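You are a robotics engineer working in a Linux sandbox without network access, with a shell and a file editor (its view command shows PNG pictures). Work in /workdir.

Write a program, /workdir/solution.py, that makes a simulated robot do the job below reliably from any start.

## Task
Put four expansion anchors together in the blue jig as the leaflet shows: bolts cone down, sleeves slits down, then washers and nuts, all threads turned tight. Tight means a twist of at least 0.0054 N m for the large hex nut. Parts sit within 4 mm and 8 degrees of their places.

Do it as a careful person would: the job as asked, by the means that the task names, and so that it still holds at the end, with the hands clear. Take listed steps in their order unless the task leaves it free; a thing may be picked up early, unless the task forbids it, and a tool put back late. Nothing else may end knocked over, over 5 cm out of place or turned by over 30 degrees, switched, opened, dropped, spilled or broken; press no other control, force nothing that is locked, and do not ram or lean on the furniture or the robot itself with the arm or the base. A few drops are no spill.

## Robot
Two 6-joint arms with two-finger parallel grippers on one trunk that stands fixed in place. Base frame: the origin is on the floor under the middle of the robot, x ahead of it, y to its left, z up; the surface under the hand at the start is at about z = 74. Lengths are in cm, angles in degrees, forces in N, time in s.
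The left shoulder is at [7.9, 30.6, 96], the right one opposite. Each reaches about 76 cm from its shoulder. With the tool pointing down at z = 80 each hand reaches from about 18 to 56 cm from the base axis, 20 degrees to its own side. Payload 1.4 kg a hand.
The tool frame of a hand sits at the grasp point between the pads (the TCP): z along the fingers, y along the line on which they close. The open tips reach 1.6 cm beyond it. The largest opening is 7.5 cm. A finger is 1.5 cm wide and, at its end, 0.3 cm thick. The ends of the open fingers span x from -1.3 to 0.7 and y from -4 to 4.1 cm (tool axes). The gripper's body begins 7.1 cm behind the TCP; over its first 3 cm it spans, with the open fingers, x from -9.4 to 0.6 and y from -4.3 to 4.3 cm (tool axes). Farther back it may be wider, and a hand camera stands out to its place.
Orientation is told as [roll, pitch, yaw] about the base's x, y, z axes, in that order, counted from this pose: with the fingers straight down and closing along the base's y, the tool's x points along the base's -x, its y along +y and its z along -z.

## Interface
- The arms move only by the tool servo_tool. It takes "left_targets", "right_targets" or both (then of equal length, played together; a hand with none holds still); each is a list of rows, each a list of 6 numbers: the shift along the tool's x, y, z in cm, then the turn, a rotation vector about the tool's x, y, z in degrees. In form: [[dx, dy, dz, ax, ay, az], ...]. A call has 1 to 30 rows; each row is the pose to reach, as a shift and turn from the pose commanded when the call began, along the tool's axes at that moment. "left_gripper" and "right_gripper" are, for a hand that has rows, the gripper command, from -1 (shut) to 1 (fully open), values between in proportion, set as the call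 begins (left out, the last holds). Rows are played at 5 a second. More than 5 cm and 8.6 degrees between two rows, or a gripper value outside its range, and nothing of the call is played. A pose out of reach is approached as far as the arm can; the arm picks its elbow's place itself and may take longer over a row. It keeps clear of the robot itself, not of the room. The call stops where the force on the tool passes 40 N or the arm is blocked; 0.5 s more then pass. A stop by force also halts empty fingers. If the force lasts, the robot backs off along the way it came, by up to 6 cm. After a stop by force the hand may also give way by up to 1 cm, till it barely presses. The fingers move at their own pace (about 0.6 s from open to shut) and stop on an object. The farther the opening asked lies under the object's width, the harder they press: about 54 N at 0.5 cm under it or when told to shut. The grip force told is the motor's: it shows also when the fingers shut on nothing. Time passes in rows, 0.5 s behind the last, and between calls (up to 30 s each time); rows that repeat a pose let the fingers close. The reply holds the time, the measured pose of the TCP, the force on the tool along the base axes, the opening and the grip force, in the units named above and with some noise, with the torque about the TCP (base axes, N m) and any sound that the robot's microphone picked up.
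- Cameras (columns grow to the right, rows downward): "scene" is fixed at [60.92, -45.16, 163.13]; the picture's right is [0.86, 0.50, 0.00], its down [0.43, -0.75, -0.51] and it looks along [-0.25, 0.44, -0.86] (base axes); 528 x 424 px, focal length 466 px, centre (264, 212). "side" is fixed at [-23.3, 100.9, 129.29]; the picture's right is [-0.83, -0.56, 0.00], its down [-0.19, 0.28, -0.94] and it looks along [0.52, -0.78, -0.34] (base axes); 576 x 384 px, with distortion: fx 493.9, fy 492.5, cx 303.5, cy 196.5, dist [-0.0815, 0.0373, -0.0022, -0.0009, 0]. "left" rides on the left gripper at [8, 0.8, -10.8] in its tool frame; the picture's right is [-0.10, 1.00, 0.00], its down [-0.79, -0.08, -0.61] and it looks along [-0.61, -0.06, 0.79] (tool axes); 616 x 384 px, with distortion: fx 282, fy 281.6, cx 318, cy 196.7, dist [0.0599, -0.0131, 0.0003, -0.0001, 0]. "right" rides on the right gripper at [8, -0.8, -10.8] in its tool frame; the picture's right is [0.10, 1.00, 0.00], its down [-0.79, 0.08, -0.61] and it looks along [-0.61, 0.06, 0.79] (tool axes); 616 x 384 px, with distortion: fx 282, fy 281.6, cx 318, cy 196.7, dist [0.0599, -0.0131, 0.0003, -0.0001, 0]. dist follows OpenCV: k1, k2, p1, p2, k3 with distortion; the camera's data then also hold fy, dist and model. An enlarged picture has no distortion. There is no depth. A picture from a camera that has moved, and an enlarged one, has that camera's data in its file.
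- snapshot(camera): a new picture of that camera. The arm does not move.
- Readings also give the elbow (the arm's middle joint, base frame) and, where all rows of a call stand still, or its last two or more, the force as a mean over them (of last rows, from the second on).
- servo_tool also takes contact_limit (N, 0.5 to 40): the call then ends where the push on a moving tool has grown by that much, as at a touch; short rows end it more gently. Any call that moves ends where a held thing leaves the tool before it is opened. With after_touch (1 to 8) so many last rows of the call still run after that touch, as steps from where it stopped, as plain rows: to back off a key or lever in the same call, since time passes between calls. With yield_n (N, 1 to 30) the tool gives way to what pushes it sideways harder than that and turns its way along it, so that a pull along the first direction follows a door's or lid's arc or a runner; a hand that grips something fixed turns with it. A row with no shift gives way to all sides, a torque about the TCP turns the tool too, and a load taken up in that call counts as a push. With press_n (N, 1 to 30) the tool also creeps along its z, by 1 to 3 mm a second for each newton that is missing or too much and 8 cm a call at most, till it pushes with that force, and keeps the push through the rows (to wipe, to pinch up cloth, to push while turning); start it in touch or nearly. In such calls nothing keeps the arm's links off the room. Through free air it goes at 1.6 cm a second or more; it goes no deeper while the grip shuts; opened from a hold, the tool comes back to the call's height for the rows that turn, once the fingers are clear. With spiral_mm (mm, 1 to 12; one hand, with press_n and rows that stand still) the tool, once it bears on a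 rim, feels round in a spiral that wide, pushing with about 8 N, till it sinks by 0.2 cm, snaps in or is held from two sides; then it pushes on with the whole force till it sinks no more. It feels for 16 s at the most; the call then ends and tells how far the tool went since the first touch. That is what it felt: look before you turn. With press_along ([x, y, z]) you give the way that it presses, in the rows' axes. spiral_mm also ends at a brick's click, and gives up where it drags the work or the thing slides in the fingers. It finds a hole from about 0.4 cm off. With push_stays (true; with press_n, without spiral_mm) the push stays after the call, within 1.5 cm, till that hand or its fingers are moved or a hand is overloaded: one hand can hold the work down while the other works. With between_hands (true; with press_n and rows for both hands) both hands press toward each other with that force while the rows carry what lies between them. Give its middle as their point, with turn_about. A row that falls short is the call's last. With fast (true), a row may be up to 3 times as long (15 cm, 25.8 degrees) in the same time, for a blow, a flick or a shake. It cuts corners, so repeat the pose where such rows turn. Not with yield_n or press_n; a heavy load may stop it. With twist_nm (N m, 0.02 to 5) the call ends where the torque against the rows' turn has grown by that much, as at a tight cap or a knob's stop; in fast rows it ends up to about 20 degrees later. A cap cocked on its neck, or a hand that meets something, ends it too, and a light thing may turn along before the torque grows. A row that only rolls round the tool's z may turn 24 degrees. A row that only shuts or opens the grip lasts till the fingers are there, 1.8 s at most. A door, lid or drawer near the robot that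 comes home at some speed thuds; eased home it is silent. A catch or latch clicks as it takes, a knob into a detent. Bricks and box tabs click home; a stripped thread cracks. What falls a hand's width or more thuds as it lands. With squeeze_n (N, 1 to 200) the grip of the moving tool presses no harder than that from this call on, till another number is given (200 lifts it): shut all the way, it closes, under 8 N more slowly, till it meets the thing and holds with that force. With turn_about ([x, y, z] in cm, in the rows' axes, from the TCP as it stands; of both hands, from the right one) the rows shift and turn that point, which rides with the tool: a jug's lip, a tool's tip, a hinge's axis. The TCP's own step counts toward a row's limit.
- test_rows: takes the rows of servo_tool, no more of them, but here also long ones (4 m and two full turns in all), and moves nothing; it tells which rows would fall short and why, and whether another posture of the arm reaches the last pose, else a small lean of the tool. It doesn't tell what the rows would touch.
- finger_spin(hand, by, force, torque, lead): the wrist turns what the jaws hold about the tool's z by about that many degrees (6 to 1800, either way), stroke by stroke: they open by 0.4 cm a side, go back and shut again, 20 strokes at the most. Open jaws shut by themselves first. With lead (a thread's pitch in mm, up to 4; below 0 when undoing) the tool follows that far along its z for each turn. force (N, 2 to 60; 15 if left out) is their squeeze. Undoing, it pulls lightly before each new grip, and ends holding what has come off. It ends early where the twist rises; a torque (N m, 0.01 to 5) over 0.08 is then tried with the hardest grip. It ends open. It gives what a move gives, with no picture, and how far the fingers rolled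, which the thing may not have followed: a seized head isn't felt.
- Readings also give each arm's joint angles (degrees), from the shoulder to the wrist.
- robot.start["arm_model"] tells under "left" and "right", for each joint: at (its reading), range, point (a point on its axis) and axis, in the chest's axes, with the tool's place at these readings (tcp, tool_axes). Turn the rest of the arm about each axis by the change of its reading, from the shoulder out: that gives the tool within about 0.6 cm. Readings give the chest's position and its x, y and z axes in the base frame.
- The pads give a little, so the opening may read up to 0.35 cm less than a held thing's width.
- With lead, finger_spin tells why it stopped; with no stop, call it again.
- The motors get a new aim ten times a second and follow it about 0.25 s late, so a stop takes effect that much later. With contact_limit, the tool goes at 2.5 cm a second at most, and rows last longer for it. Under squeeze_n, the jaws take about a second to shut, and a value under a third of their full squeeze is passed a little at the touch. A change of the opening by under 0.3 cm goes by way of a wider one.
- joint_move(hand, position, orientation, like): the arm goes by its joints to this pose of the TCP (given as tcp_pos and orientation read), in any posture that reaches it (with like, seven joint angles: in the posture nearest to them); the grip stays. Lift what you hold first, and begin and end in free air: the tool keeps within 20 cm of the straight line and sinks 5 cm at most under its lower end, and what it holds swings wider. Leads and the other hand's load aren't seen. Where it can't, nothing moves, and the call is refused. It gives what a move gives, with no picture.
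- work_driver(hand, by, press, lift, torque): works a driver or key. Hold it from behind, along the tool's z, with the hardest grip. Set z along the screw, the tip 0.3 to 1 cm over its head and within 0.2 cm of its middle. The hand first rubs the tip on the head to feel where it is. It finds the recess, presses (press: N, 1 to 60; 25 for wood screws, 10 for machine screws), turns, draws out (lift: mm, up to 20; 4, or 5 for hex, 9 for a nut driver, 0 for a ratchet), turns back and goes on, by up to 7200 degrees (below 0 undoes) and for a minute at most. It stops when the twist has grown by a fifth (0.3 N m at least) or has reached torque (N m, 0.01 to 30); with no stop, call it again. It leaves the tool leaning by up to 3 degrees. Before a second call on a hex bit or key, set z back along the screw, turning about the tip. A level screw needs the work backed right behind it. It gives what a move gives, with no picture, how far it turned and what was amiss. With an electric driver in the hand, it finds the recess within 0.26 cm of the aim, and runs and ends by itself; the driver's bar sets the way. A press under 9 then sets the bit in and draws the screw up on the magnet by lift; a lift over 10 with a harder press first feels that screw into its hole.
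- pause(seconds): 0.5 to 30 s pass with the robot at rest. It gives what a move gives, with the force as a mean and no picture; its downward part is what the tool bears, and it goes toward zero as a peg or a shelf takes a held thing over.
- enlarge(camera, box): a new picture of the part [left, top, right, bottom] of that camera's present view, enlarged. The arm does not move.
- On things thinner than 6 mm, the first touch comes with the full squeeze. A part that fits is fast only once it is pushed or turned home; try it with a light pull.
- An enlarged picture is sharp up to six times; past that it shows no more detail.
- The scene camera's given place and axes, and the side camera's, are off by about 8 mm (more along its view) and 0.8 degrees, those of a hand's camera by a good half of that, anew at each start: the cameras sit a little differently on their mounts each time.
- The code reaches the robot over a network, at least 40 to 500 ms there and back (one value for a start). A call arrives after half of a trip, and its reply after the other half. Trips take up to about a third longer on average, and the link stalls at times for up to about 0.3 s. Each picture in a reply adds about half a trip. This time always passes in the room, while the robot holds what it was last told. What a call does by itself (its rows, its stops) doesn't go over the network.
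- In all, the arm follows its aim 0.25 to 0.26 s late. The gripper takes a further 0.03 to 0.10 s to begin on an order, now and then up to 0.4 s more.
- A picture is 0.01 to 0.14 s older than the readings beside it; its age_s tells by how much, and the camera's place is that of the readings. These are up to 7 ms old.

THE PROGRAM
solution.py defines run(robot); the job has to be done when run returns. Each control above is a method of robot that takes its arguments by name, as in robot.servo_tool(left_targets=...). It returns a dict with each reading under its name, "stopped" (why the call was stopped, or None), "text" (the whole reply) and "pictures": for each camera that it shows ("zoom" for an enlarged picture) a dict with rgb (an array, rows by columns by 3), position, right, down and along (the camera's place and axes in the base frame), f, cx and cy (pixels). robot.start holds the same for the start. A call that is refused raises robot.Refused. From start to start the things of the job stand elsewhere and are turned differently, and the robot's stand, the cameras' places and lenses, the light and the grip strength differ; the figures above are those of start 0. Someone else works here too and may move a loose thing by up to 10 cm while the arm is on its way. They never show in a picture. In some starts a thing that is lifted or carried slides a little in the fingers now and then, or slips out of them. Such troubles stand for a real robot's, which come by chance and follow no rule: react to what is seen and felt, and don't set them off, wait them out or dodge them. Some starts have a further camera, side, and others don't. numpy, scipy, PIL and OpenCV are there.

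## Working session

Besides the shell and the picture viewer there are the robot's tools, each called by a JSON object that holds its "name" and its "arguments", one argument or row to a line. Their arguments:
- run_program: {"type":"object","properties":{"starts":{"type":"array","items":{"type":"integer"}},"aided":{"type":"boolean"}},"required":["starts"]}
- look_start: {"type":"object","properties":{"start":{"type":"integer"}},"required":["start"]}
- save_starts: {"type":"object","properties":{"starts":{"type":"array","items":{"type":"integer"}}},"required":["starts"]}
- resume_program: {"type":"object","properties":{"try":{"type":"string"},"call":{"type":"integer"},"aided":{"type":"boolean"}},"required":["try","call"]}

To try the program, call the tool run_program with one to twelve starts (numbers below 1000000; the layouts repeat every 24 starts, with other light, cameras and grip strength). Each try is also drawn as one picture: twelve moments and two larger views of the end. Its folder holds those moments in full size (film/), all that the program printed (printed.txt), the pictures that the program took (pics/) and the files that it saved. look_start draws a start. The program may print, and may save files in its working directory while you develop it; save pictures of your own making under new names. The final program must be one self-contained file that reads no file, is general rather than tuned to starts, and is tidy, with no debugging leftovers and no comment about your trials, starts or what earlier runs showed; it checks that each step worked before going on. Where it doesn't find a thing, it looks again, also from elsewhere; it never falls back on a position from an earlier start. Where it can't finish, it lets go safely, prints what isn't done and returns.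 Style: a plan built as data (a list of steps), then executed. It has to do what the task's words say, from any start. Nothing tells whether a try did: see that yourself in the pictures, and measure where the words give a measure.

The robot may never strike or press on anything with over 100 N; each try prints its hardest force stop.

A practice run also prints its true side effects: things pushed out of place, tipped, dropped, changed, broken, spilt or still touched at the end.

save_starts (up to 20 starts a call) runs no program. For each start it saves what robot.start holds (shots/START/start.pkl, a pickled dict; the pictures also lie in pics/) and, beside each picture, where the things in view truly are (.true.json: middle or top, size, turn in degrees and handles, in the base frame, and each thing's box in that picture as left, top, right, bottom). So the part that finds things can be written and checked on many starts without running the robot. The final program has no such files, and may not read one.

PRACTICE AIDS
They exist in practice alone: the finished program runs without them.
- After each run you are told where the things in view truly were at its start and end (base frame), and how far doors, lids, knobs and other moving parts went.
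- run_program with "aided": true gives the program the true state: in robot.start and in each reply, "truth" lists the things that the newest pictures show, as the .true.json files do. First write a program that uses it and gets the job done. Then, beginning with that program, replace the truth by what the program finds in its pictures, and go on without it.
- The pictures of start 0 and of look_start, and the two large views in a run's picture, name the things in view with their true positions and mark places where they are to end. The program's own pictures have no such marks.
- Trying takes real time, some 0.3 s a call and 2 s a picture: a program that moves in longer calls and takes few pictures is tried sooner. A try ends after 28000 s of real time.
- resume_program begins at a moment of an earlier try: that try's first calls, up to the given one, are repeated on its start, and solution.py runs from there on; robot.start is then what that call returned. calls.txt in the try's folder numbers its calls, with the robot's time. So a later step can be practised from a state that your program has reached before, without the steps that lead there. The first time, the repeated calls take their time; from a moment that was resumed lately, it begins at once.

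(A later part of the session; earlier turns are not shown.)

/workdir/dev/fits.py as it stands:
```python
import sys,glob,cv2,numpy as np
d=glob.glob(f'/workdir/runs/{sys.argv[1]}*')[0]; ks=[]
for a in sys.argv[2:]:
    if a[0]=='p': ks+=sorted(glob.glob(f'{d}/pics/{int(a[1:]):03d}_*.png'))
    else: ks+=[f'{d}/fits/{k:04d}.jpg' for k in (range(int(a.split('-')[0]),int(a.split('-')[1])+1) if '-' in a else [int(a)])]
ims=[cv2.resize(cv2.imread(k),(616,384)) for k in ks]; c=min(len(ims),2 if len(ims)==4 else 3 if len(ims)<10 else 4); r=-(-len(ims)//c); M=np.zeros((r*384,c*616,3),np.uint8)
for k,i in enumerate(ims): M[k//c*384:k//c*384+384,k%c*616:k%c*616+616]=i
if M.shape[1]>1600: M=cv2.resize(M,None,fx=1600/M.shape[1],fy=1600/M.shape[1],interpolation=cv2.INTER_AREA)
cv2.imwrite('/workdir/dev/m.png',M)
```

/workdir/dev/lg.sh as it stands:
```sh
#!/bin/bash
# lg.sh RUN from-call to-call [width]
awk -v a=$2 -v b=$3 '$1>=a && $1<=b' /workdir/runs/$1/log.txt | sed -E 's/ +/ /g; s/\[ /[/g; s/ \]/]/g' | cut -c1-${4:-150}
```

View /workdir/dev/m.png

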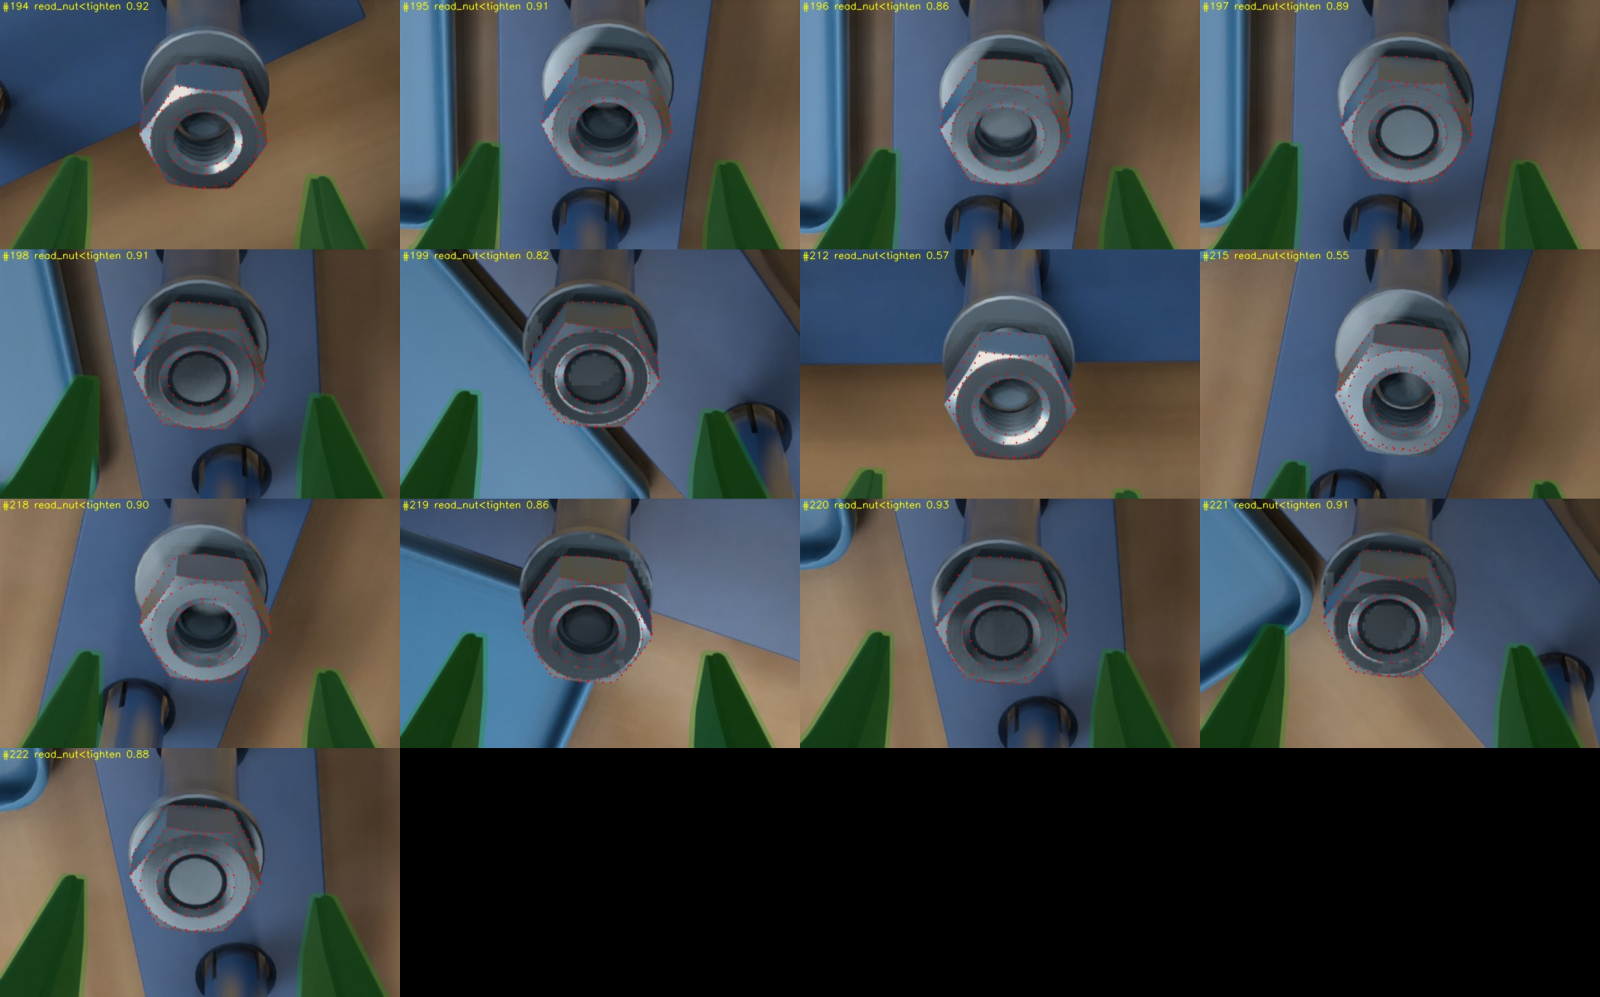

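```bash
cd /workdir && bash dev/lg.sh 020_start1 318 353 170; bash dev/lg.sh 020_start2 459 510 170
```

```text
 318 570s fit#111 bolt_end<seated 0.97 n34 at [27.88 7.45 74.93] yaw 91 tilt 0.5 s0.50
 318 570s fit#112 seated<put 0.91 n43 at [27.89 7.48 76.11] yaw -0 tilt 0.1 s0.40
 318 570s seated -> True
 318 570s ===== step 10 ('fit', 'washer', 0) real 794 cpu 89
 318 570s pick washer@[44.1 -10.05 75.38] 0
 318 570s choose -> grasp(right [44.01 -10.36 76.52]h75l-0 gap 4.0 cost 0.4)
 318 570s fly left [28. 39. 98.]h20l-0
 319 578s fly right [44.01 -10.36 81.1]h75l-0 4.00
 321 583s fit#113 examine<find_part 0.89 n76 at [43.88 -10.43 75.07] yaw 1 tilt 0.1 s0.46
 321 583s choose -> grasp(right [43.79 -10.74 76.34]h75l-0 gap 4.0 cost 0.1)
 322 586s . line<pick 4 to [43.79 -10.74 77.82] off [0.02 0.23 0.29] 0.4deg F [-0.6 0.4 0.8] g4.00 
 323 587s . settle x1 off [-0.01 -0.02 -0.02] lag [-0.02 -0.2 -0.24]
 324 587s fit#114 examine<pick 0.99 n76 at [43.91 -10.46 75.03] yaw 1 tilt 0.0 s0.51
 325 589s . line<pick 3 to [43.82 -10.77 76.8] off [-0.04 -0.02 0.1] 0.4deg F [-0.7 0.4 0.3] g4.00 
 325 589s . settle x0 off [-0.03 -0.01 0.1] lag [-0.02 -0.2 -0.24]
 326 590s . line<pick 2 to [43.82 -10.77 76.3] off [-0.08 0.02 0.] 0.3deg F [-0.1 0. 0.3] g4.00 
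 326 590s . settle x0 off [-0.07 0.03 0.] lag [-0.02 -0.2 -0.24]
 327 592s grip 0.0 -> 2.33 at [43.7 -10.84 76.16] lag [-0.02 -0.2 -0.24]
 328 594s . line<pick 4 to [43.82 -10.77 79.3] off [-0.3 -0.16 -0.61] 0.8deg F [-2.1 -2.5 0.5] g2.33 
 328 594s put right 0
 328 594s fly right [28.07 -12.46 88.07]h74l-0 None
 330 597s fit#115 refit<see 0.98 n105 at [27.92 -2.35 77.16] yaw 91 tilt 0.1 s0.42
 331 597s fit#116 feel<aim 0.62 n61 at [28.18 -12.04 86.7] yaw 0 tilt 1.6 s0.39
 331 597s fit#117 feel<aim 0.72 n61 at [28.12 -12.24 86.99] yaw -0 tilt 4.1 s0.36
 331 597s felt shift [0.08 0.02 -0.33] turn [0.06 3.82 0.]
 331 597s fit#118 bolt_end<aim 1.00 n32 at [28.11 -12.29 74.58] yaw 91 tilt 0.1 s0.67
 332 599s . line<aim 2 to [28.06 -12.54 87.5] off [-0.01 0.11 -0.12] 0.2deg F [0.2 -0.2 -0.6] g2.33 
 333 599s fit#119 feel<aim 0.82 n60 at [28.13 -12.15 86.5] yaw 0 tilt 0.6 s0.38
 333 599s felt shift [0.01 -0. -0.02] turn [0.04 0.45 -0.]
 333 599s fit#120 bolt_end<aim 1.00 n32 at [28.16 -12.35 74.58] yaw 91 tilt 0.1 s0.71
 333 599s aim -> ([28.11 -12.64 84.48]h74l4, [27.92 -2.35 77.16]h-89l0)
 334 601s . line<put 5 to [28.11 -12.64 84.88] off [0.04 0.12 0.13] 0.2deg F [0.3 0.4 0.] g2.33 
 337 604s . settle x3 off [-0.04 -0. 0.03] lag [0.04 0.06 -0.13]
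 338 606s . line<lower 6 to [28.11 -12.64 83.03] off [0.19 0.22 1.2] 0.5deg F [-0.8 -0.6 7.9] g2.33 
 338 606s lower -> 0.25
 338 606s slide_on -> False
 339 607s . line<put 5 to [28.11 -12.64 85.98] off [-0.05 -0.05 -0.28] 0.3deg F [0.1 0.1 -0.2] g2.32 
 339 607s fly right [28.06 -12.55 87.7]h74l4 None
 341 610s fit#121 refit<see 0.98 n110 at [27.94 -2.37 77.11] yaw 91 tilt 0.3 s0.41
 342 610s fit#122 feel<aim 0.17 n59 at [28.29 -12.11 87.12] yaw 0 tilt 0.6 s0.09
 342 610s fit#123 feel<aim 0.48 n61 at [28.3 -12.01 86.62] yaw -2 tilt 32.9 s0.19
 342 610s PRINT fit washer 0: the washer does not show in the fingers
 342 610s put right 0
 342 610s fly right [28.07 -12.57 87.7]h74l4 None
 344 613s fit#124 refit<see 1.00 n109 at [27.95 -2.37 77.11] yaw 91 tilt 0.2 s0.42
 345 613s fit#125 feel<aim 0.21 n61 at [28.35 -12.09 87.06] yaw 0 tilt 0.3 s0.09
 345 613s fit#126 feel<aim 0.39 n61 at [28.34 -11.99 86.6] yaw -2 tilt 32.3 s0.19
 345 613s PRINT fit washer 0: the washer does not show in the fingers
 345 613s set_down right
 345 613s fly right [42.21 -20.1 78.63]h15l4 None
 347 617s fit#127 feel<set_down 0.22 n60 at [42.24 -20.03 77.61] yaw -58 tilt 0.2 s0.08
 347 617s fit#128 feel<set_down 0.43 n60 at [42.43 -19.98 77.7] yaw -61 tilt 32.9 s0.20
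 347 617s PRINT fit washer 0: the washer does not show in the fingers
 347 617s ===== step 99 ('withdraw',) real 876 cpu 100
 347 617s set_down right
 347 617s fly right [42.21 -20.1 78.63]h15l4 None
 349 620s fit#129 feel<set_down 0.22 n60 at [42.24 -19.98 77.64] yaw -59 tilt 0.2 s0.08
 349 620s fit#130 feel<set_down 0.43 n60 at [42.44 -19.93 77.73] yaw -61 tilt 33.2 s0.20
 349 620s PRINT withdraw: the washer does not show in the fingers
 349 620s set_down right
 349 620s fly right [42.21 -20.1 78.63]h15l4 None
 351 622s fit#131 feel<set_down 0.20 n60 at [42.19 -20.04 77.56] yaw -59 tilt 0.4 s0.08
 351 622s fit#132 feel<set_down 0.44 n59 at [42.39 -19.98 77.65] yaw -61 tilt 33.3 s0.20
 351 622s PRINT withdraw: the washer does not show in the fingers
 351 622s set_down right
 351 622s fly right [42.21 -20.1 78.63]h15l4 None
 353 625s fit#133 feel<set_down 0.18 n60 at [42.19 -20.02 77.55] yaw -59 tilt 0.3 s0.08
 353 625s fit#134 feel<set_down 0.44 n59 at [42.38 -19.97 77.66] yaw -61 tilt 33.3 s0.20
 353 625s PRINT withdraw: the washer does not show in the fingers
 353 625s PRINT Not done: fit washer 0, fit washer 1, fit washer 2, fit washer 3, fit nut 0, tighten 0, fit nut 1, tighten 1, fit nut 2, tighten 2, fit nut 3, tighten 3, 
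 353 625s PRINT calls 353 sim 625 real 889 cpu 101
 459 807s fit#163 bolt_end<seated 0.94 n32 at [25.22 1.24 74.63] yaw 92 tilt 0.4 s0.39
 459 807s fit#164 seated<put 0.89 n47 at [25.33 1.3 82.38] yaw -0 tilt 0.0 s0.38
 459 807s seated -> True
 459 807s ===== step 13 ('fit', 'washer', 3) real 1183 cpu 127
 459 807s pick washer@[39.15 -6.88 75.38] 3
 459 807s choose -> grasp(right [39.06 -7.19 76.52]h75l-0 gap 4.0 cost 0.4)
 459 807s fly right [39.06 -7.19 81.1]h75l-0 4.00
 461 813s fit#165 examine<find_part 0.86 n76 at [39.2 -6.78 75.2] yaw 1 tilt 0.0 s0.45
 461 813s choose -> grasp(right [39.12 -7.09 76.47]h75l-0 gap 4.0 cost 0.1)
 462 817s . line<pick 4 to [39.12 -7.09 77.95] off [-0.06 0.01 0.24] 0.2deg F [-0.1 -0.7 0.3] g3.93 
 463 818s . settle x1 off [-0.11 -0.02 -0.01] lag [0.05 -0.01 -0.2]
 464 818s fit#166 examine<pick 0.97 n76 at [39.19 -6.84 75.19] yaw 1 tilt 0.0 s0.54
 465 820s . line<pick 3 to [39.11 -7.15 76.96] off [-0.05 0.02 -0.01] 0.1deg F [-0.2 -0.3 -0.4] g3.93 
 465 820s . settle x0 off [-0.04 0.02 -0.01] lag [0.05 -0.01 -0.2]
 466 821s . line<pick 3 to [39.11 -7.15 76.46] off [0.03 0.03 0.02] 0.1deg F [-0.4 -0.1 -0.6] g3.93 
 466 821s . settle x0 off [0.03 0.03 0.02] lag [0.05 -0.01 -0.2]
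 467 824s grip 0.0 -> 2.32 at [39.12 -7.15 76.41] lag [0.05 -0.01 -0.2]
 468 826s . line<pick 4 to [39.11 -7.15 79.46] off [-0.19 -0.2 -0.57] 0.5deg F [0.6 -0.5 -0.2] g2.32 
 468 826s put right 3
 468 826s fly right [25.04 8.08 88.09]h89l-0 None
 470 829s fit#167 refit<see 1.00 n50 at [25.47 -1.87 77.32] yaw 92 tilt 0.1 s0.32
 471 829s fit#168 feel<aim 0.72 n61 at [24.96 8.4 86.89] yaw 15 tilt 0.8 s0.48
 471 829s fit#169 feel<aim 0.70 n61 at [24.96 8.46 86.81] yaw 15 tilt 0.1 s0.47
 471 829s felt shift [-0.07 -0.01 -0.06] turn [0.05 0.88 -0.]
 471 829s fit#170 bolt_end<aim 1.00 n32 at [25.13 8.06 74.73] yaw 92 tilt 0.1 s0.65
 471 829s aim -> ([25.13 7.65 84.95]h90l1, [25.47 -1.87 77.32]h-88l-0)
 472 832s . line<put 5 to [25.13 7.65 85.35] off [-0.12 0.01 -0.19] 0.5deg F [-0.2 0.8 0.] g2.32 
 474 834s . settle x2 off [-0.01 -0.04 0.] lag [0.12 0.04 0.23]
 475 836s . line<lower 6 to [25.13 7.65 83.5] off [0.05 0.15 0.96] 0.4deg F [-1. -0.5 1.9] g2.32 
 475 836s lower -> 0.49
 475 836s slide_on -> False
 476 838s . line<put 5 to [25.13 7.65 86.45] off [-0.01 -0.04 -0.26] 0.5deg F [0.6 0.7 0.4] g2.32 
 476 838s fly right [25.18 7.89 88.02]h89l1 None
 478 840s fit#171 refit<see 1.00 n50 at [25.45 -1.85 77.32] yaw 92 tilt 0.1 s0.32
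 479 840s fit#172 feel<aim 0.18 n61 at [25.18 8.1 86.72] yaw 15 tilt 0.3 s0.10
 479 840s fit#173 feel<aim 0.77 n64 at [25.15 8.78 85.91] yaw 13 tilt 32.4 s0.33
 479 840s felt shift [-0.59 0.02 0.9] turn [-0.18 32.54 -0.02]
 479 840s fit#174 bolt_end<aim 1.00 n32 at [25.12 8.07 74.73] yaw 92 tilt 0.1 s0.64
 479 840s fly right [26.57 6.64 88.05]h134l33 None
 481 845s fit#175 refit<see 0.98 n42 at [25.32 -1.79 77.39] yaw 92 tilt 0.1 s0.25
 482 845s fit#176 feel<aim 0.83 n64 at [25.16 7.93 86.56] yaw 60 tilt 1.0 s0.41
 482 845s felt shift [0.01 -0. 0.] turn [-0.09 0.5 0.08]
 482 845s fit#177 bolt_end<aim 0.94 n34 at [24.73 8.12 74.79] yaw 92 tilt 0.0 s0.44
 482 845s aim -> ([26.12 6.71 85.03]h135l34, [25.32 -1.79 77.39]h-88l-0)
 483 848s . line<put 5 to [26.12 6.71 85.43] off [0.09 -0.02 0.22] 0.5deg F [-0.9 1.4 0.7] g2.31 
 484 849s . settle x1 off [-0.01 -0.03 0.05] lag [-0.08 0.03 -0.17]
 485 851s . line<lower 6 to [26.12 6.71 83.58] off [0.09 0.2 0.68] 1.0deg F [0.2 -0.4 1.7] g2.31 
 485 851s lower -> 0.77
 485 851s slide_on -> True
 485 851s release right
 486 852s grip 3.8 -> 3.82 at [26.18 6.87 83.95] lag [-0.08 0.03 -0.17]
 487 854s . line<release 5 to [26.18 6.87 87.38] off [-0.15 -0.09 -0.47] 0.7deg F [-1. -1.2 -0.3] g3.82 
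 488 854s fit#178 bolt_end<seated 0.94 n34 at [24.53 8.2 74.79] yaw 92 tilt 0.0 s0.43
 488 854s fit#179 seated<put 0.17 n46 at [24.57 8.19 82.55] yaw -0 tilt 0.0 s0.11
 488 854s seated -> False
 488 854s PRINT fit washer 3: the washer does not sit in its place
 489 856s grip 4.8 -> 4.82 at [26.09 6.75 86.92] lag [-0.08 0.03 -0.17]
 489 856s hunt washer [24.98 8.11 77.4]
 489 856s fly right [24.03 6.21 88.33]h64l-0 0.40
 491 861s scan 0.75[33.75 6.] 0.19[8. 11.5] 0.19[9.25 35.25]
 492 861s fit#180 examine<spot 0.82 n77 at [33.58 5.82 74.05] yaw -0 tilt 0.1 s0.76
 492 861s pick washer@[33.58 5.82 74.18] 3
 492 861s choose -> grasp(right [33.47 5.63 75.65]h60l-0 gap 4.0 cost 0.0)
 492 861s fly right [33.47 5.63 79.9]h60l-0 4.00
 494 867s fit#181 examine<find_part 0.86 n77 at [33.71 5.47 74.01] yaw -0 tilt 0.1 s0.46
 494 867s choose -> grasp(right [33.6 5.28 75.61]h60l-0 gap 4.0 cost 0.0)
 495 870s . line<pick 4 to [33.6 5.28 76.76] off [-0.1 0.12 0.37] 0.2deg F [-0.9 -0.1 0.2] g4.04 
 496 871s . settle x1 off [0.06 0.07 0.09] lag [0.08 -0.11 -0.31]
 497 871s fit#182 examine<pick 0.99 n76 at [33.69 5.45 73.94] yaw 0 tilt 0.0 s0.50
 498 873s . line<pick 2 to [33.58 5.26 76.04] off [0.03 -0.05 -0.09] 0.2deg F [-0.5 -2. 0.9] g4.04 
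 498 873s . settle x0 off [0.04 -0.04 -0.09] lag [0.08 -0.11 -0.31]
 499 874s . line<pick 3 to [33.58 5.26 75.54] off [0.07 -0.02 0.14] 0.2deg F [-0.4 -0.8 0.5] g4.04 
 499 874s . settle x0 off [0.07 -0.02 0.14] lag [0.08 -0.11 -0.31]
 500 877s grip 0.0 -> 2.31 at [33.62 5.28 75.67] lag [0.08 -0.11 -0.31]
 501 878s . line<pick 4 to [33.58 5.26 78.54] off [-0.13 -0.22 -0.79] 0.7deg F [0. -0.8 -0.4] g2.31 
 501 878s put right 3
 501 878s fly right [25.12 7.99 88.54]h-45l-0 None
 503 884s fit#183 refit<see 0.93 n148 at [25.35 -2.03 77.19] yaw 92 tilt 0.7 s0.43
 504 884s fit#184 feel<aim 1.00 n63 at [25.37 7.72 86.64] yaw -105 tilt 0.3 s0.57
 504 884s felt shift [-0.04 -0. 0.02] turn [0. -0. -0.]
 504 884s fit#185 bolt_end<aim 1.00 n32 at [25.04 7.87 74.71] yaw 92 tilt 0.7 s0.48
 504 884s aim -> ([24.87 7.93 85.46]h-45l-0, [25.35 -2.03 77.19]h-88l-1)
 505 887s . line<put 5 to [24.87 7.93 85.86] off [0.08 0.03 0.33] 0.3deg F [0.7 0.9 0.3] g2.31 
 506 888s . settle x1 off [0.03 -0.04 -0.02] lag [-0.08 -0.03 -0.28]
 507 890s . line<lower 6 to [24.87 7.93 84.01] off [-0.04 -0.02 0.29] 0.4deg F [-0.3 -0.1 1.1] g2.31 
 507 890s lower -> 1.16
 507 890s slide_on -> True
 507 890s release right
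 508 891s grip 3.8 -> 3.81 at [24.82 7.89 84.25] lag [-0.08 -0.03 -0.28]
 509 893s . line<release 4 to [24.82 7.89 86.91] off [-0.11 -0.21 -0.55] 0.6deg F [-0.1 -0.6 -0.2] g3.81 
 510 893s fit#186 bolt_end<seated 0.91 n32 at [25.04 7.8 74.71] yaw 92 tilt 0.7 s0.44
 510 893s fit#187 seated<put 0.96 n51 at [25.11 7.77 82.48] yaw 0 tilt 0.0 s0.39
 510 893s seated -> True
 510 893s ===== step 14 ('fit', 'nut', 0) real 1319 cpu 143
 510 893s pick nut@[35.14 -29.09 74.5] 0
 510 893s choose -> grasp(right [34.81 -29.1 75.8]h2l-0 gap 3.5 cost 0.3)
 510 893s fly right [34.81 -29.1 80.6]h2l-0 3.50
```

```bash
cd /workdir && python3 dev/fits.py 020_start1 114 116 117 119 120 123 && cp dev/m.png dev/m1.png && python3 dev/fits.py 020_start2 166 168 170 173 176 179 && python3 -c "
import cv2,numpy as np
cv2.imwrite('/workdir/dev/m.png',np.vstack([cv2.imread('/workdir/dev/m1.png'),cv2.imread('/workdir/dev/m.png')]))"
```

```text
(no output)
```

View /workdir/dev/m.png

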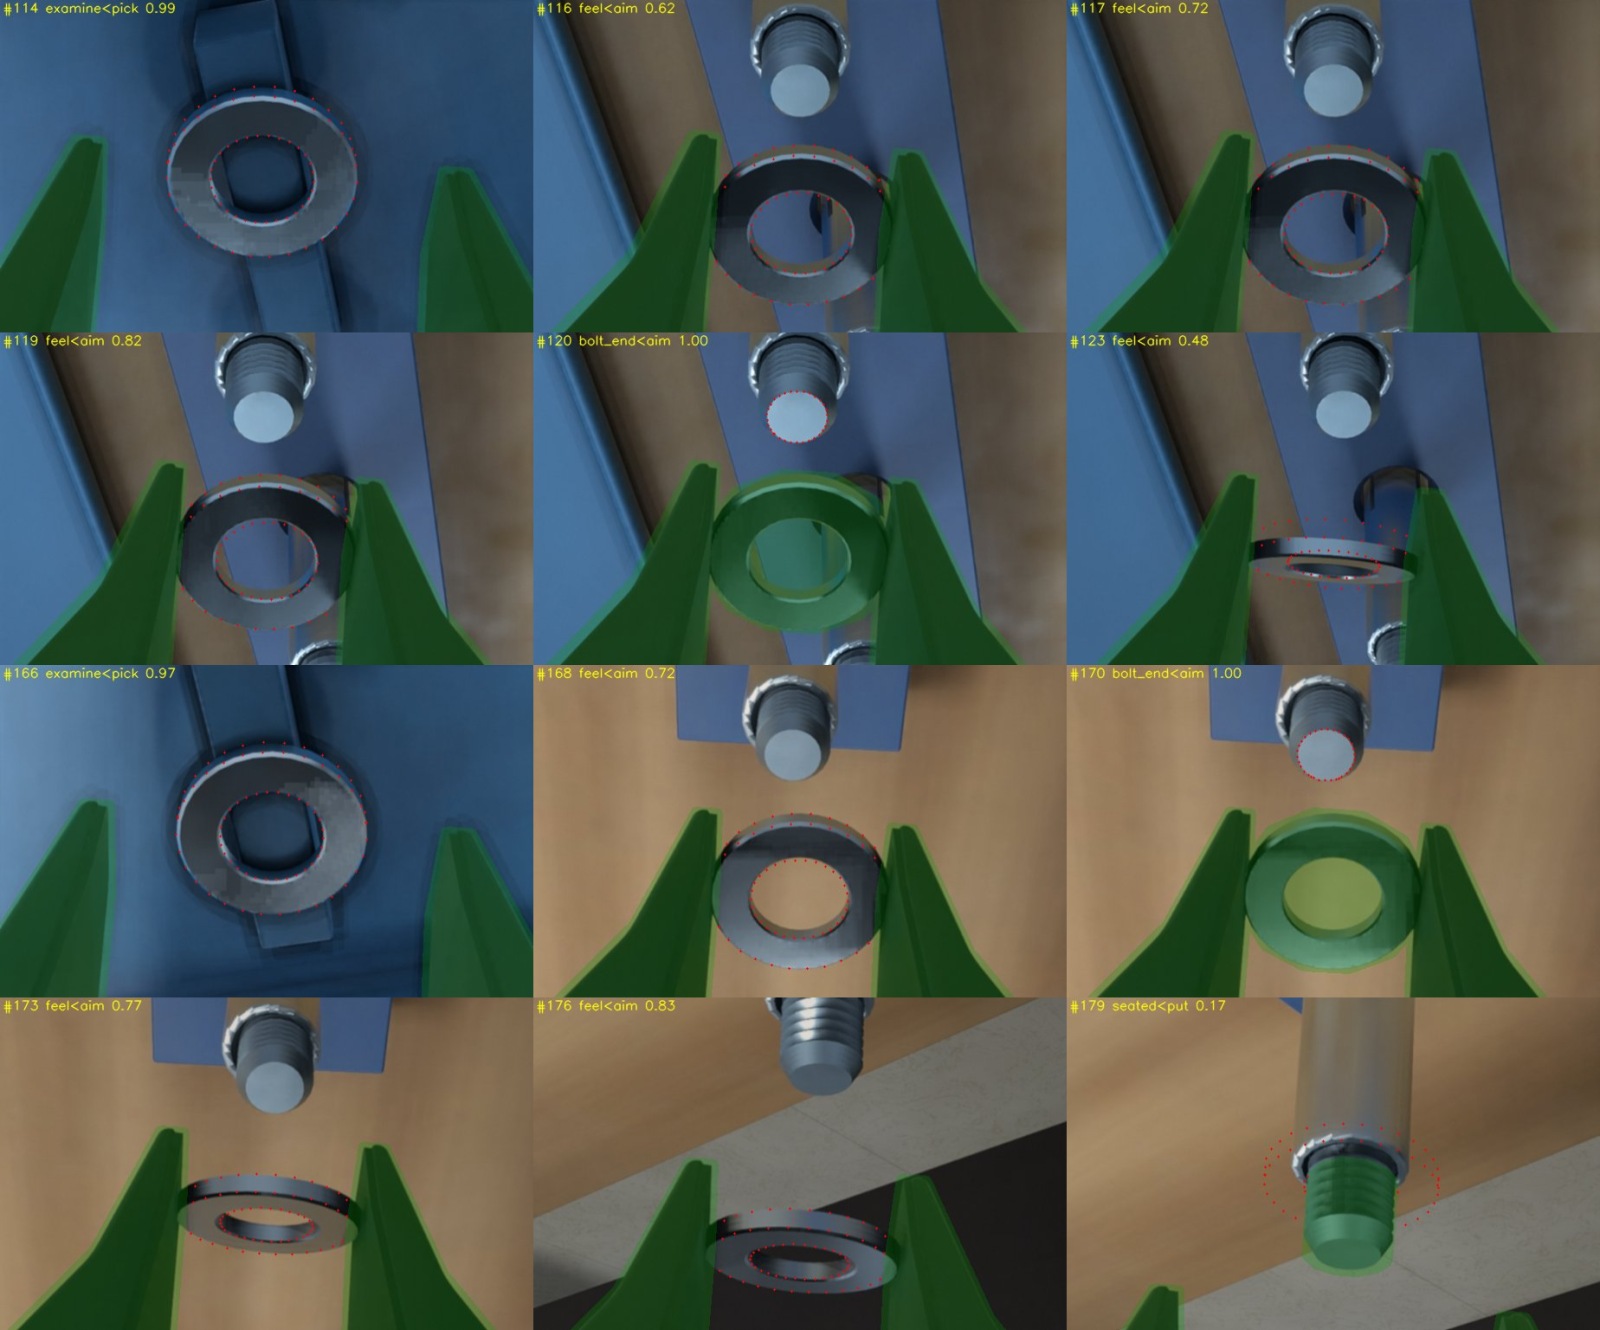

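```bash
cd /workdir && cat dev/lib.py; bash dev/lg.sh 020_start2 251 324 150 | grep -v "examine\|choose"; 
```

```text
import glob as _g
for _f in sorted(_g.glob('/workdir/dev/src/[a-x]_*.py')): exec(compile(open(_f).read(),_f,'exec'))
class FakeRobot:
    def __init__(s,n=0): s.start=pickle.load(open(f'/workdir/shots/{n}/start.pkl','rb'))
def unkeep(d):
    v=View.__new__(View); v.__dict__.update(d['view']); v.image=cv2.GaussianBlur(v.rgb.astype(np.float32),(0,0),.8); h,w=v.rgb.shape[:2]; v.hidden=np.unpackbits(d['hidden'])[:h*w].reshape(h,w).copy(); return v
def draw(v,shape=None,T=None,im=None,col=(255,255,0)):
    im=v.rgb.copy() if im is None else im
    if shape is not None:
        for p in outline(v,shape,T)[1]: cv2.circle(im,tuple(np.round(p).astype(int)),0 if v.focal[0]<400 else 1,col,-1)
    return im
def sheet(ims,cols=3,tags=None,name='/workdir/dev/m.png',maxw=1900):
    h=max(i.shape[0] for i in ims); w=max(i.shape[1] for i in ims); rows=-(-len(ims)//cols); M=np.zeros((rows*h,cols*w,3),np.uint8)
    for k,i in enumerate(ims):
        i=np.ascontiguousarray(i).copy()
        if tags: cv2.putText(i,str(tags[k]),(3,14),0,.5,(255,255,0),1,cv2.LINE_AA)
        M[k//cols*h:k//cols*h+i.shape[0],k%cols*w:k%cols*w+i.shape[1]]=i
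    if M.shape[1]>maxw: M=cv2.resize(M,None,fx=maxw/M.shape[1],fy=maxw/M.shape[1],interpolation=cv2.INTER_AREA)
    cv2.imwrite(name,M[...,::-1])
def unwrap(v,T,z0,z1,w=1.5,s=100,grid=.2):
    e=apply(inv(T),v.eye); t=unit(np.array([-e[1],e[0],0]))
    r,z=np.meshgrid(np.arange(-w*s,w*s+1)/s,np.arange(z1*s,z0*s,-1)/s)
    im=v.sample(v.project(apply(T,r[...,None]*t+z[...,None]*Z)),v.rgb.astype(np.float32)).clip(0,255).astype(np.uint8)
    for zz in np.arange(np.ceil(z0*2)/2,z1,.5):
        y=int(round((z1-zz)*s)); cv2.putText(im,f'{zz:.1f}',(0,y+4),0,.35,(255,255,0))
        for rr in np.arange(-int(w/grid),int(w/grid)+1)*grid: cv2.circle(im,(int(round((rr+w)*s)),y),1 if abs(rr)<.01 else 0,(255,0,0),-1)
    return im
def load(n): return pickle.load(open(_g.glob(f'/workdir/runs/{n:03d}_*/dev.pkl')[0],'rb'))
def over(v,shape,T,half=1.6,size=500):
    pts,P,_=outline(v,shape,T); c=(P.min(0)+P.max(0))/2; h=max(half*v.scale(T[:3,3]),(P.max(0)-P.min(0)).max()*.55); k=size/(2*h)
    M=np.array([[k,0,size/2-k*c[0]],[0,k,size/2-k*c[1]]]); im=cv2.warpAffine(v.rgb,M,(size,size),flags=cv2.INTER_CUBIC)
    for p in (P-c)*k+size/2: cv2.circle(im,tuple(np.round(p).astype(int)),1,(255,0,0),-1)
    return im
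def misfit(v,shape,T):
    pts,P,N=outline(v,shape,T); o,s=nearest_edges(v,P,N,4); return np.mean(np.where(s>2,np.minimum(abs(o),2),2))
def tune(make,p0,items,spread,step=.02):
    p=np.array(p0,float); Ts=[T for v,T in items]
    def cost(p):
        sh=make(*p); fs=[Fit(v,sh,T,spread,(2,2)) for (v,_),T in zip(items,Ts)]
        return np.mean([misfit(v,sh,f.pose) for (v,_),f in zip(items,fs)]),[f.pose for f in fs]
    c,Ts=cost(p)
    for st in(step,step,step/2,step/2,step/4):
        for k in range(len(p)):
            for d in(st,-st):
                while True:
                    q=p.copy(); q[k]+=d; c2,T2=cost(q)
                    if c2<c-1e-3: p,c,Ts=q,c2,T2
                    else: break
    return p,c,Ts
import json
def job_of(run,k):
    return revive(None,run,k)
def view_of(run,call,job,gap,side=None):
    f=pic_of(run,call); d=json.load(open(f)); d['rgb']=cv2.imread(f[:-4]+'png')[...,::-1].copy()
    v=View(d); arm=job.left if (side or f.split('_')[-1][:-5])=='left' else job.right
    v.joints=arm.solve(v.told@inv(MOUNTS[arm.side])); arm.locate(v)
    for hull in gripper_hulls(gap): v.hide(apply(v.tool,hull),0.06 if 'zoom' in f else 0.15)
    return v

@functools.lru_cache(None)
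def _pics(run):
    calls=[int(l.split()[0]) for l in open(f'/workdir/runs/{run}/calls.txt') if 'snapshot' in l or 'enlarge' in l]
    fs=sorted(_g.glob(f'/workdir/runs/{run}/pics/*.json'),key=lambda f:int(f.split('/')[-1].split('_')[0]))
    return dict(zip(calls[::-1],fs[::-1]))
def pic_of(run,call): return _pics(run)[call]
 251 493s fit#91 bolt_end<seated 0.91 n34 at [25.18 -11.72 74.69] yaw 92 tilt 0.7 s0.43
 251 493s fit#92 seated<put 0.79 n42 at [25.24 -11.79 75.87] yaw 0 tilt 0.1 s0.37
 251 493s seated -> True
 251 493s ===== step 7 ('fit', 'sleeve', 1) real 658 cpu 83
 251 493s pick sleeve@[45.17 -16.05 77.7] 1
 251 493s fly right [45.47 -16.56 86.67]h120l20 3.20
 254 501s . line<pick 4 to [45.57 -16.36 83.41] off [0.03 -0.03 0.38] 0.3deg F [0.3 0.1 0.7] g3.16 
 255 502s . settle x1 off [0.1 0.02 0.] lag [-0.03 0.02 -0.33]
 257 504s . line<pick 5 to [45.43 -16.17 80.97] off [0. -0.05 -0.03] 0.5deg F [-0.6 -0.4 0.4] g3.16 
 257 504s . settle x0 off [0.01 -0.04 -0.03] lag [-0.03 0.02 -0.33]
 258 505s . line<pick 2 to [45.43 -16.17 80.47] off [-0.01 0.03 -0.02] 0.4deg F [0.5 0.1 0.9] g3.16 
 258 505s . settle x0 off [-0. 0.04 -0.02] lag [-0.03 0.02 -0.33]
 259 507s grip 0.0 -> 1.50 at [45.39 -16.12 80.43] lag [-0.03 0.02 -0.33]
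 260 509s . line<pick 4 to [45.43 -16.17 83.47] off [-0.2 -0.01 -0.76] 0.7deg F [-0.6 0. -1.1] g1.50 
 260 509s put right 1
 260 509s fly right [25.51 -5.46 92.04]h134l20 None
 262 513s fit#95 refit<see 1.00 n97 at [25.15 -1.6 77.34] yaw 92 tilt 0.2 s0.39
 263 513s fit#96 feel<aim 0.99 n90 at [24.98 -5.15 85.93] yaw 15 tilt 0.9 s0.44
 263 513s felt shift [-0.08 0.04 0.03] turn [-0.41 0.58 0.15]
 263 513s fit#97 bolt_end<aim 0.88 n34 at [25.16 -5.17 74.74] yaw 92 tilt 0.2 s0.44
 263 513s aim -> ([25.63 -5.7 89.97]h135l21, [25.15 -1.6 77.34]h-88l-0)
 264 515s . line<put 4 to [25.63 -5.7 90.37] off [-0.05 0.06 0.24] 0.6deg F [0. 0.2 -0.4] g1.50 
 267 518s . settle x3 off [-0.03 -0.02 -0.06] lag [0.08 0.15 -0.05]
 268 520s . line<lower 6 to [25.63 -5.7 88.52] off [0.12 0.46 1.37] 1.1deg F [0.6 1.1 10.8] g1.50 
 268 520s lower -> 0.08
 268 520s slide_on -> False
 269 522s . line<put 5 to [25.63 -5.7 91.47] off [-0.12 0.11 -0.42] 0.6deg F [0.2 0.1 0.4] g1.50 
 269 522s fly right [25.72 -5.38 92.03]h135l21 None
 271 524s fit#98 refit<see 1.00 n97 at [25.09 -1.55 77.31] yaw 92 tilt 0.1 s0.39
 272 524s fit#99 feel<aim 0.99 n91 at [25.17 -4.95 85.91] yaw 15 tilt 0.3 s0.48
 272 524s felt shift [-0.01 -0.01 0.01] turn [0.07 0.08 -0.02]
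 272 524s fit#100 bolt_end<aim 0.88 n34 at [25.09 -5.16 74.71] yaw 92 tilt 0.1 s0.43
 272 524s aim -> ([25.59 -5.68 89.96]h135l21, [25.09 -1.55 77.31]h-88l0)
 273 527s . line<put 4 to [25.59 -5.68 90.36] off [-0.11 -0.04 0.08] 0.2deg F [0.1 0. -0.8] g1.50 
 276 530s . settle x3 off [0.01 0.02 -0.03] lag [0.16 0.12 0.02]
 277 532s . line<lower 6 to [25.59 -5.68 88.51] off [0.19 0.25 1.36] 0.6deg F [0.8 -1.1 9.9] g1.50 
 277 532s lower -> 0.09
 277 532s slide_on -> False
 278 533s . line<put 5 to [25.59 -5.68 91.46] off [0.05 0.01 -0.31] 0.6deg F [0.7 -0.3 -0.4] g1.50 
 278 533s fly right [25.68 -5.34 92.04]h135l21 None
 280 536s fit#101 refit<see 0.99 n95 at [25.07 -1.49 77.33] yaw 92 tilt 0.0 s0.39
 281 536s fit#102 feel<aim 0.98 n91 at [25.21 -4.78 85.98] yaw 15 tilt 0.2 s0.47
 281 536s felt shift [-0. -0.01 0.] turn [0.07 0.04 -0.03]
 281 536s fit#103 bolt_end<aim 0.76 n34 at [25.08 -5.11 74.72] yaw 92 tilt 0.0 s0.43
 281 536s aim -> ([25.59 -5.63 89.97]h135l21, [25.07 -1.49 77.33]h-88l-0)
 282 538s . line<put 4 to [25.74 -5.63 90.37] off [-0.08 0.04 0.22] 0.2deg F [-0.2 0.1 -0.5] g1.50 
 286 542s . settle x4 off [0.01 -0.07 -0.06] lag [0.18 0.04 0.02]
 287 544s . line<lower 6 to [25.74 -5.63 88.52] off [0.22 0.17 1.35] 0.6deg F [-0.8 -0.5 9.5] g1.50 
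 287 544s lower -> 0.10
 287 544s slide_on -> False
 288 546s . line<put 5 to [25.74 -5.63 91.47] off [0.11 0.04 -0.23] 0.4deg F [0.2 0.2 -1.] g1.50 
 288 546s fly right [25.67 -5.29 92.05]h134l21 None
 290 548s fit#104 refit<see 1.00 n95 at [25.1 -1.52 77.34] yaw 92 tilt 0.0 s0.39
 291 548s fit#105 feel<aim 0.98 n91 at [25.15 -4.89 85.73] yaw 15 tilt 0.2 s0.48
 291 548s felt shift [0. -0.01 -0.01] turn [0.04 -0.05 -0.01]
 291 548s fit#106 bolt_end<aim 0.79 n34 at [25.11 -5.12 74.74] yaw 92 tilt 0.0 s0.42
 291 548s aim -> ([25.6 -5.63 89.97]h135l21, [25.1 -1.52 77.34]h-88l-0)
 292 550s . line<put 4 to [25.45 -5.63 90.37] off [-0.09 -0.09 -0.03] 0.2deg F [0.9 1.1 -1.] g1.49 
 295 553s . settle x3 off [-0.01 0.04 -0.02] lag [0.2 0.12 0.08]
 296 555s . line<lower 6 to [25.45 -5.63 88.52] off [0.2 0.24 1.36] 0.4deg F [0.6 -0.4 8.3] g1.49 
 296 555s lower -> 0.09
 296 555s slide_on -> False
 297 557s . line<put 5 to [25.45 -5.63 91.47] off [0.08 0.04 -0.27] 0.6deg F [0.4 0.8 -1.2] g1.49 
 297 557s fly right [25.68 -5.3 92.04]h134l21 None
 299 559s fit#107 refit<see 0.99 n95 at [25.12 -1.5 77.34] yaw 92 tilt 0.0 s0.39
 300 559s fit#108 feel<aim 0.99 n90 at [25.24 -4.88 85.89] yaw 15 tilt 0.0 s0.48
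 300 559s felt shift [-0. -0. 0.] turn [0.05 -0.01 -0.02]
 300 559s fit#109 bolt_end<aim 0.82 n34 at [25.12 -5.12 74.75] yaw 92 tilt 0.0 s0.41
 300 559s aim -> ([25.62 -5.63 89.99]h135l21, [25.12 -1.5 77.34]h-88l0)
 301 562s . line<put 4 to [25.62 -5.48 90.39] off [0.01 0.03 0.15] 0.2deg F [1. -1.2 -0.2] g1.49 
 303 564s . settle x2 off [-0.05 -0.02 -0.04] lag [0.02 -0. -0.12]
 304 566s . line<lower 6 to [25.62 -5.48 88.54] off [0.05 0.09 1.36] 0.6deg F [0.2 0.2 10.2] g1.49 
 304 566s lower -> 0.09
 304 566s slide_on -> False
 305 568s . line<put 5 to [25.62 -5.48 91.49] off [-0.09 -0.08 -0.45] 0.6deg F [0.1 0.6 -0.5] g1.49 
 305 568s fly right [25.71 -5.28 92.04]h134l21 None
 307 570s fit#110 refit<see 0.99 n95 at [25.1 -1.61 77.35] yaw 92 tilt 0.2 s0.39
 308 570s fit#111 feel<aim 0.96 n90 at [25.25 -4.81 85.93] yaw 15 tilt 0.3 s0.47
 308 570s felt shift [0.01 -0. -0.01] turn [0. -0.07 -0.]
 308 570s fit#112 bolt_end<aim 0.85 n34 at [25.14 -5.12 74.74] yaw 92 tilt 0.2 s0.41
 308 570s aim -> ([25.61 -5.64 89.97]h134l21, [25.1 -1.61 77.35]h-88l-0)
 309 572s . line<put 4 to [25.61 -5.79 90.37] off [-0.11 0.01 0.05] 0.1deg F [0.4 0.4 -1.] g1.49 
 313 576s . settle x4 off [0. -0.04 -0.02] lag [0.2 0.05 0.15]
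 314 578s . line<lower 6 to [25.61 -5.79 88.52] off [0.12 -0.06 0.31] 0.1deg F [-0.9 -0.2 -0.3] g1.49 
 314 578s lower -> 1.14
 315 580s . line<slide_on 5 to [25.7 -5.41 84.07] off [0.1 -0.18 0.28] 0.4deg F [0. -0.2 -0.4] g1.49 
 316 582s . line<lower 6 to [25.7 -5.41 82.14] off [0.08 -0.19 1.4] 0.6deg F [-0.3 -1.6 8.8] g1.49 
 316 582s lower -> 6.43
 317 585s . slide_on<put 10 to [25.85 -5.41 82.64] off [-0.03 -0.22 0.92] 0.7deg F [-1.2 -0.8 5.9] g1.49 
 318 586s . line<lower 3 to [25.7 -5.41 82.14] off [0.07 -0.17 1.4] 0.6deg F [-0.4 -1.2 8.5] g1.49 
 318 586s lower -> 6.43
 319 589s . slide_on<put 10 to [26. -5.41 82.64] off [-0.31 -0.33 0.17] 1.1deg F [-0.7 -0.6 0.3] g1.49 
 320 590s . line<lower 3 to [25.7 -5.41 82.14] off [-0.11 -0.27 0.27] 0.8deg F [0.3 0. 0.3] g1.49 
 320 590s lower -> 7.56
 320 590s slide_on -> True
 320 590s release right
 321 592s grip 3.0 -> 3.01 at [25.66 -5.57 82.4] lag [0.2 0.05 0.15]
 322 594s . line<release 6 to [25.66 -5.57 86.96] off [0.09 -0.07 -0.16] 0.3deg F [0.1 0.4 -0.9] g3.01 
 323 594s fit#113 bolt_end<seated 0.97 n34 at [25.13 -5.27 74.74] yaw 92 tilt 0.2 s0.45
 323 594s fit#114 seated<put 0.93 n44 at [25.2 -5.33 75.9] yaw 0 tilt 0.0 s0.39
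 323 594s seated -> True
 323 594s ===== step 8 ('fit', 'sleeve', 2) real 846 cpu 94
 323 594s pick sleeve@[45.22 -11.24 77.7] 2
 323 594s fly right [44.7 -11.54 86.67]h30l20 3.20
```

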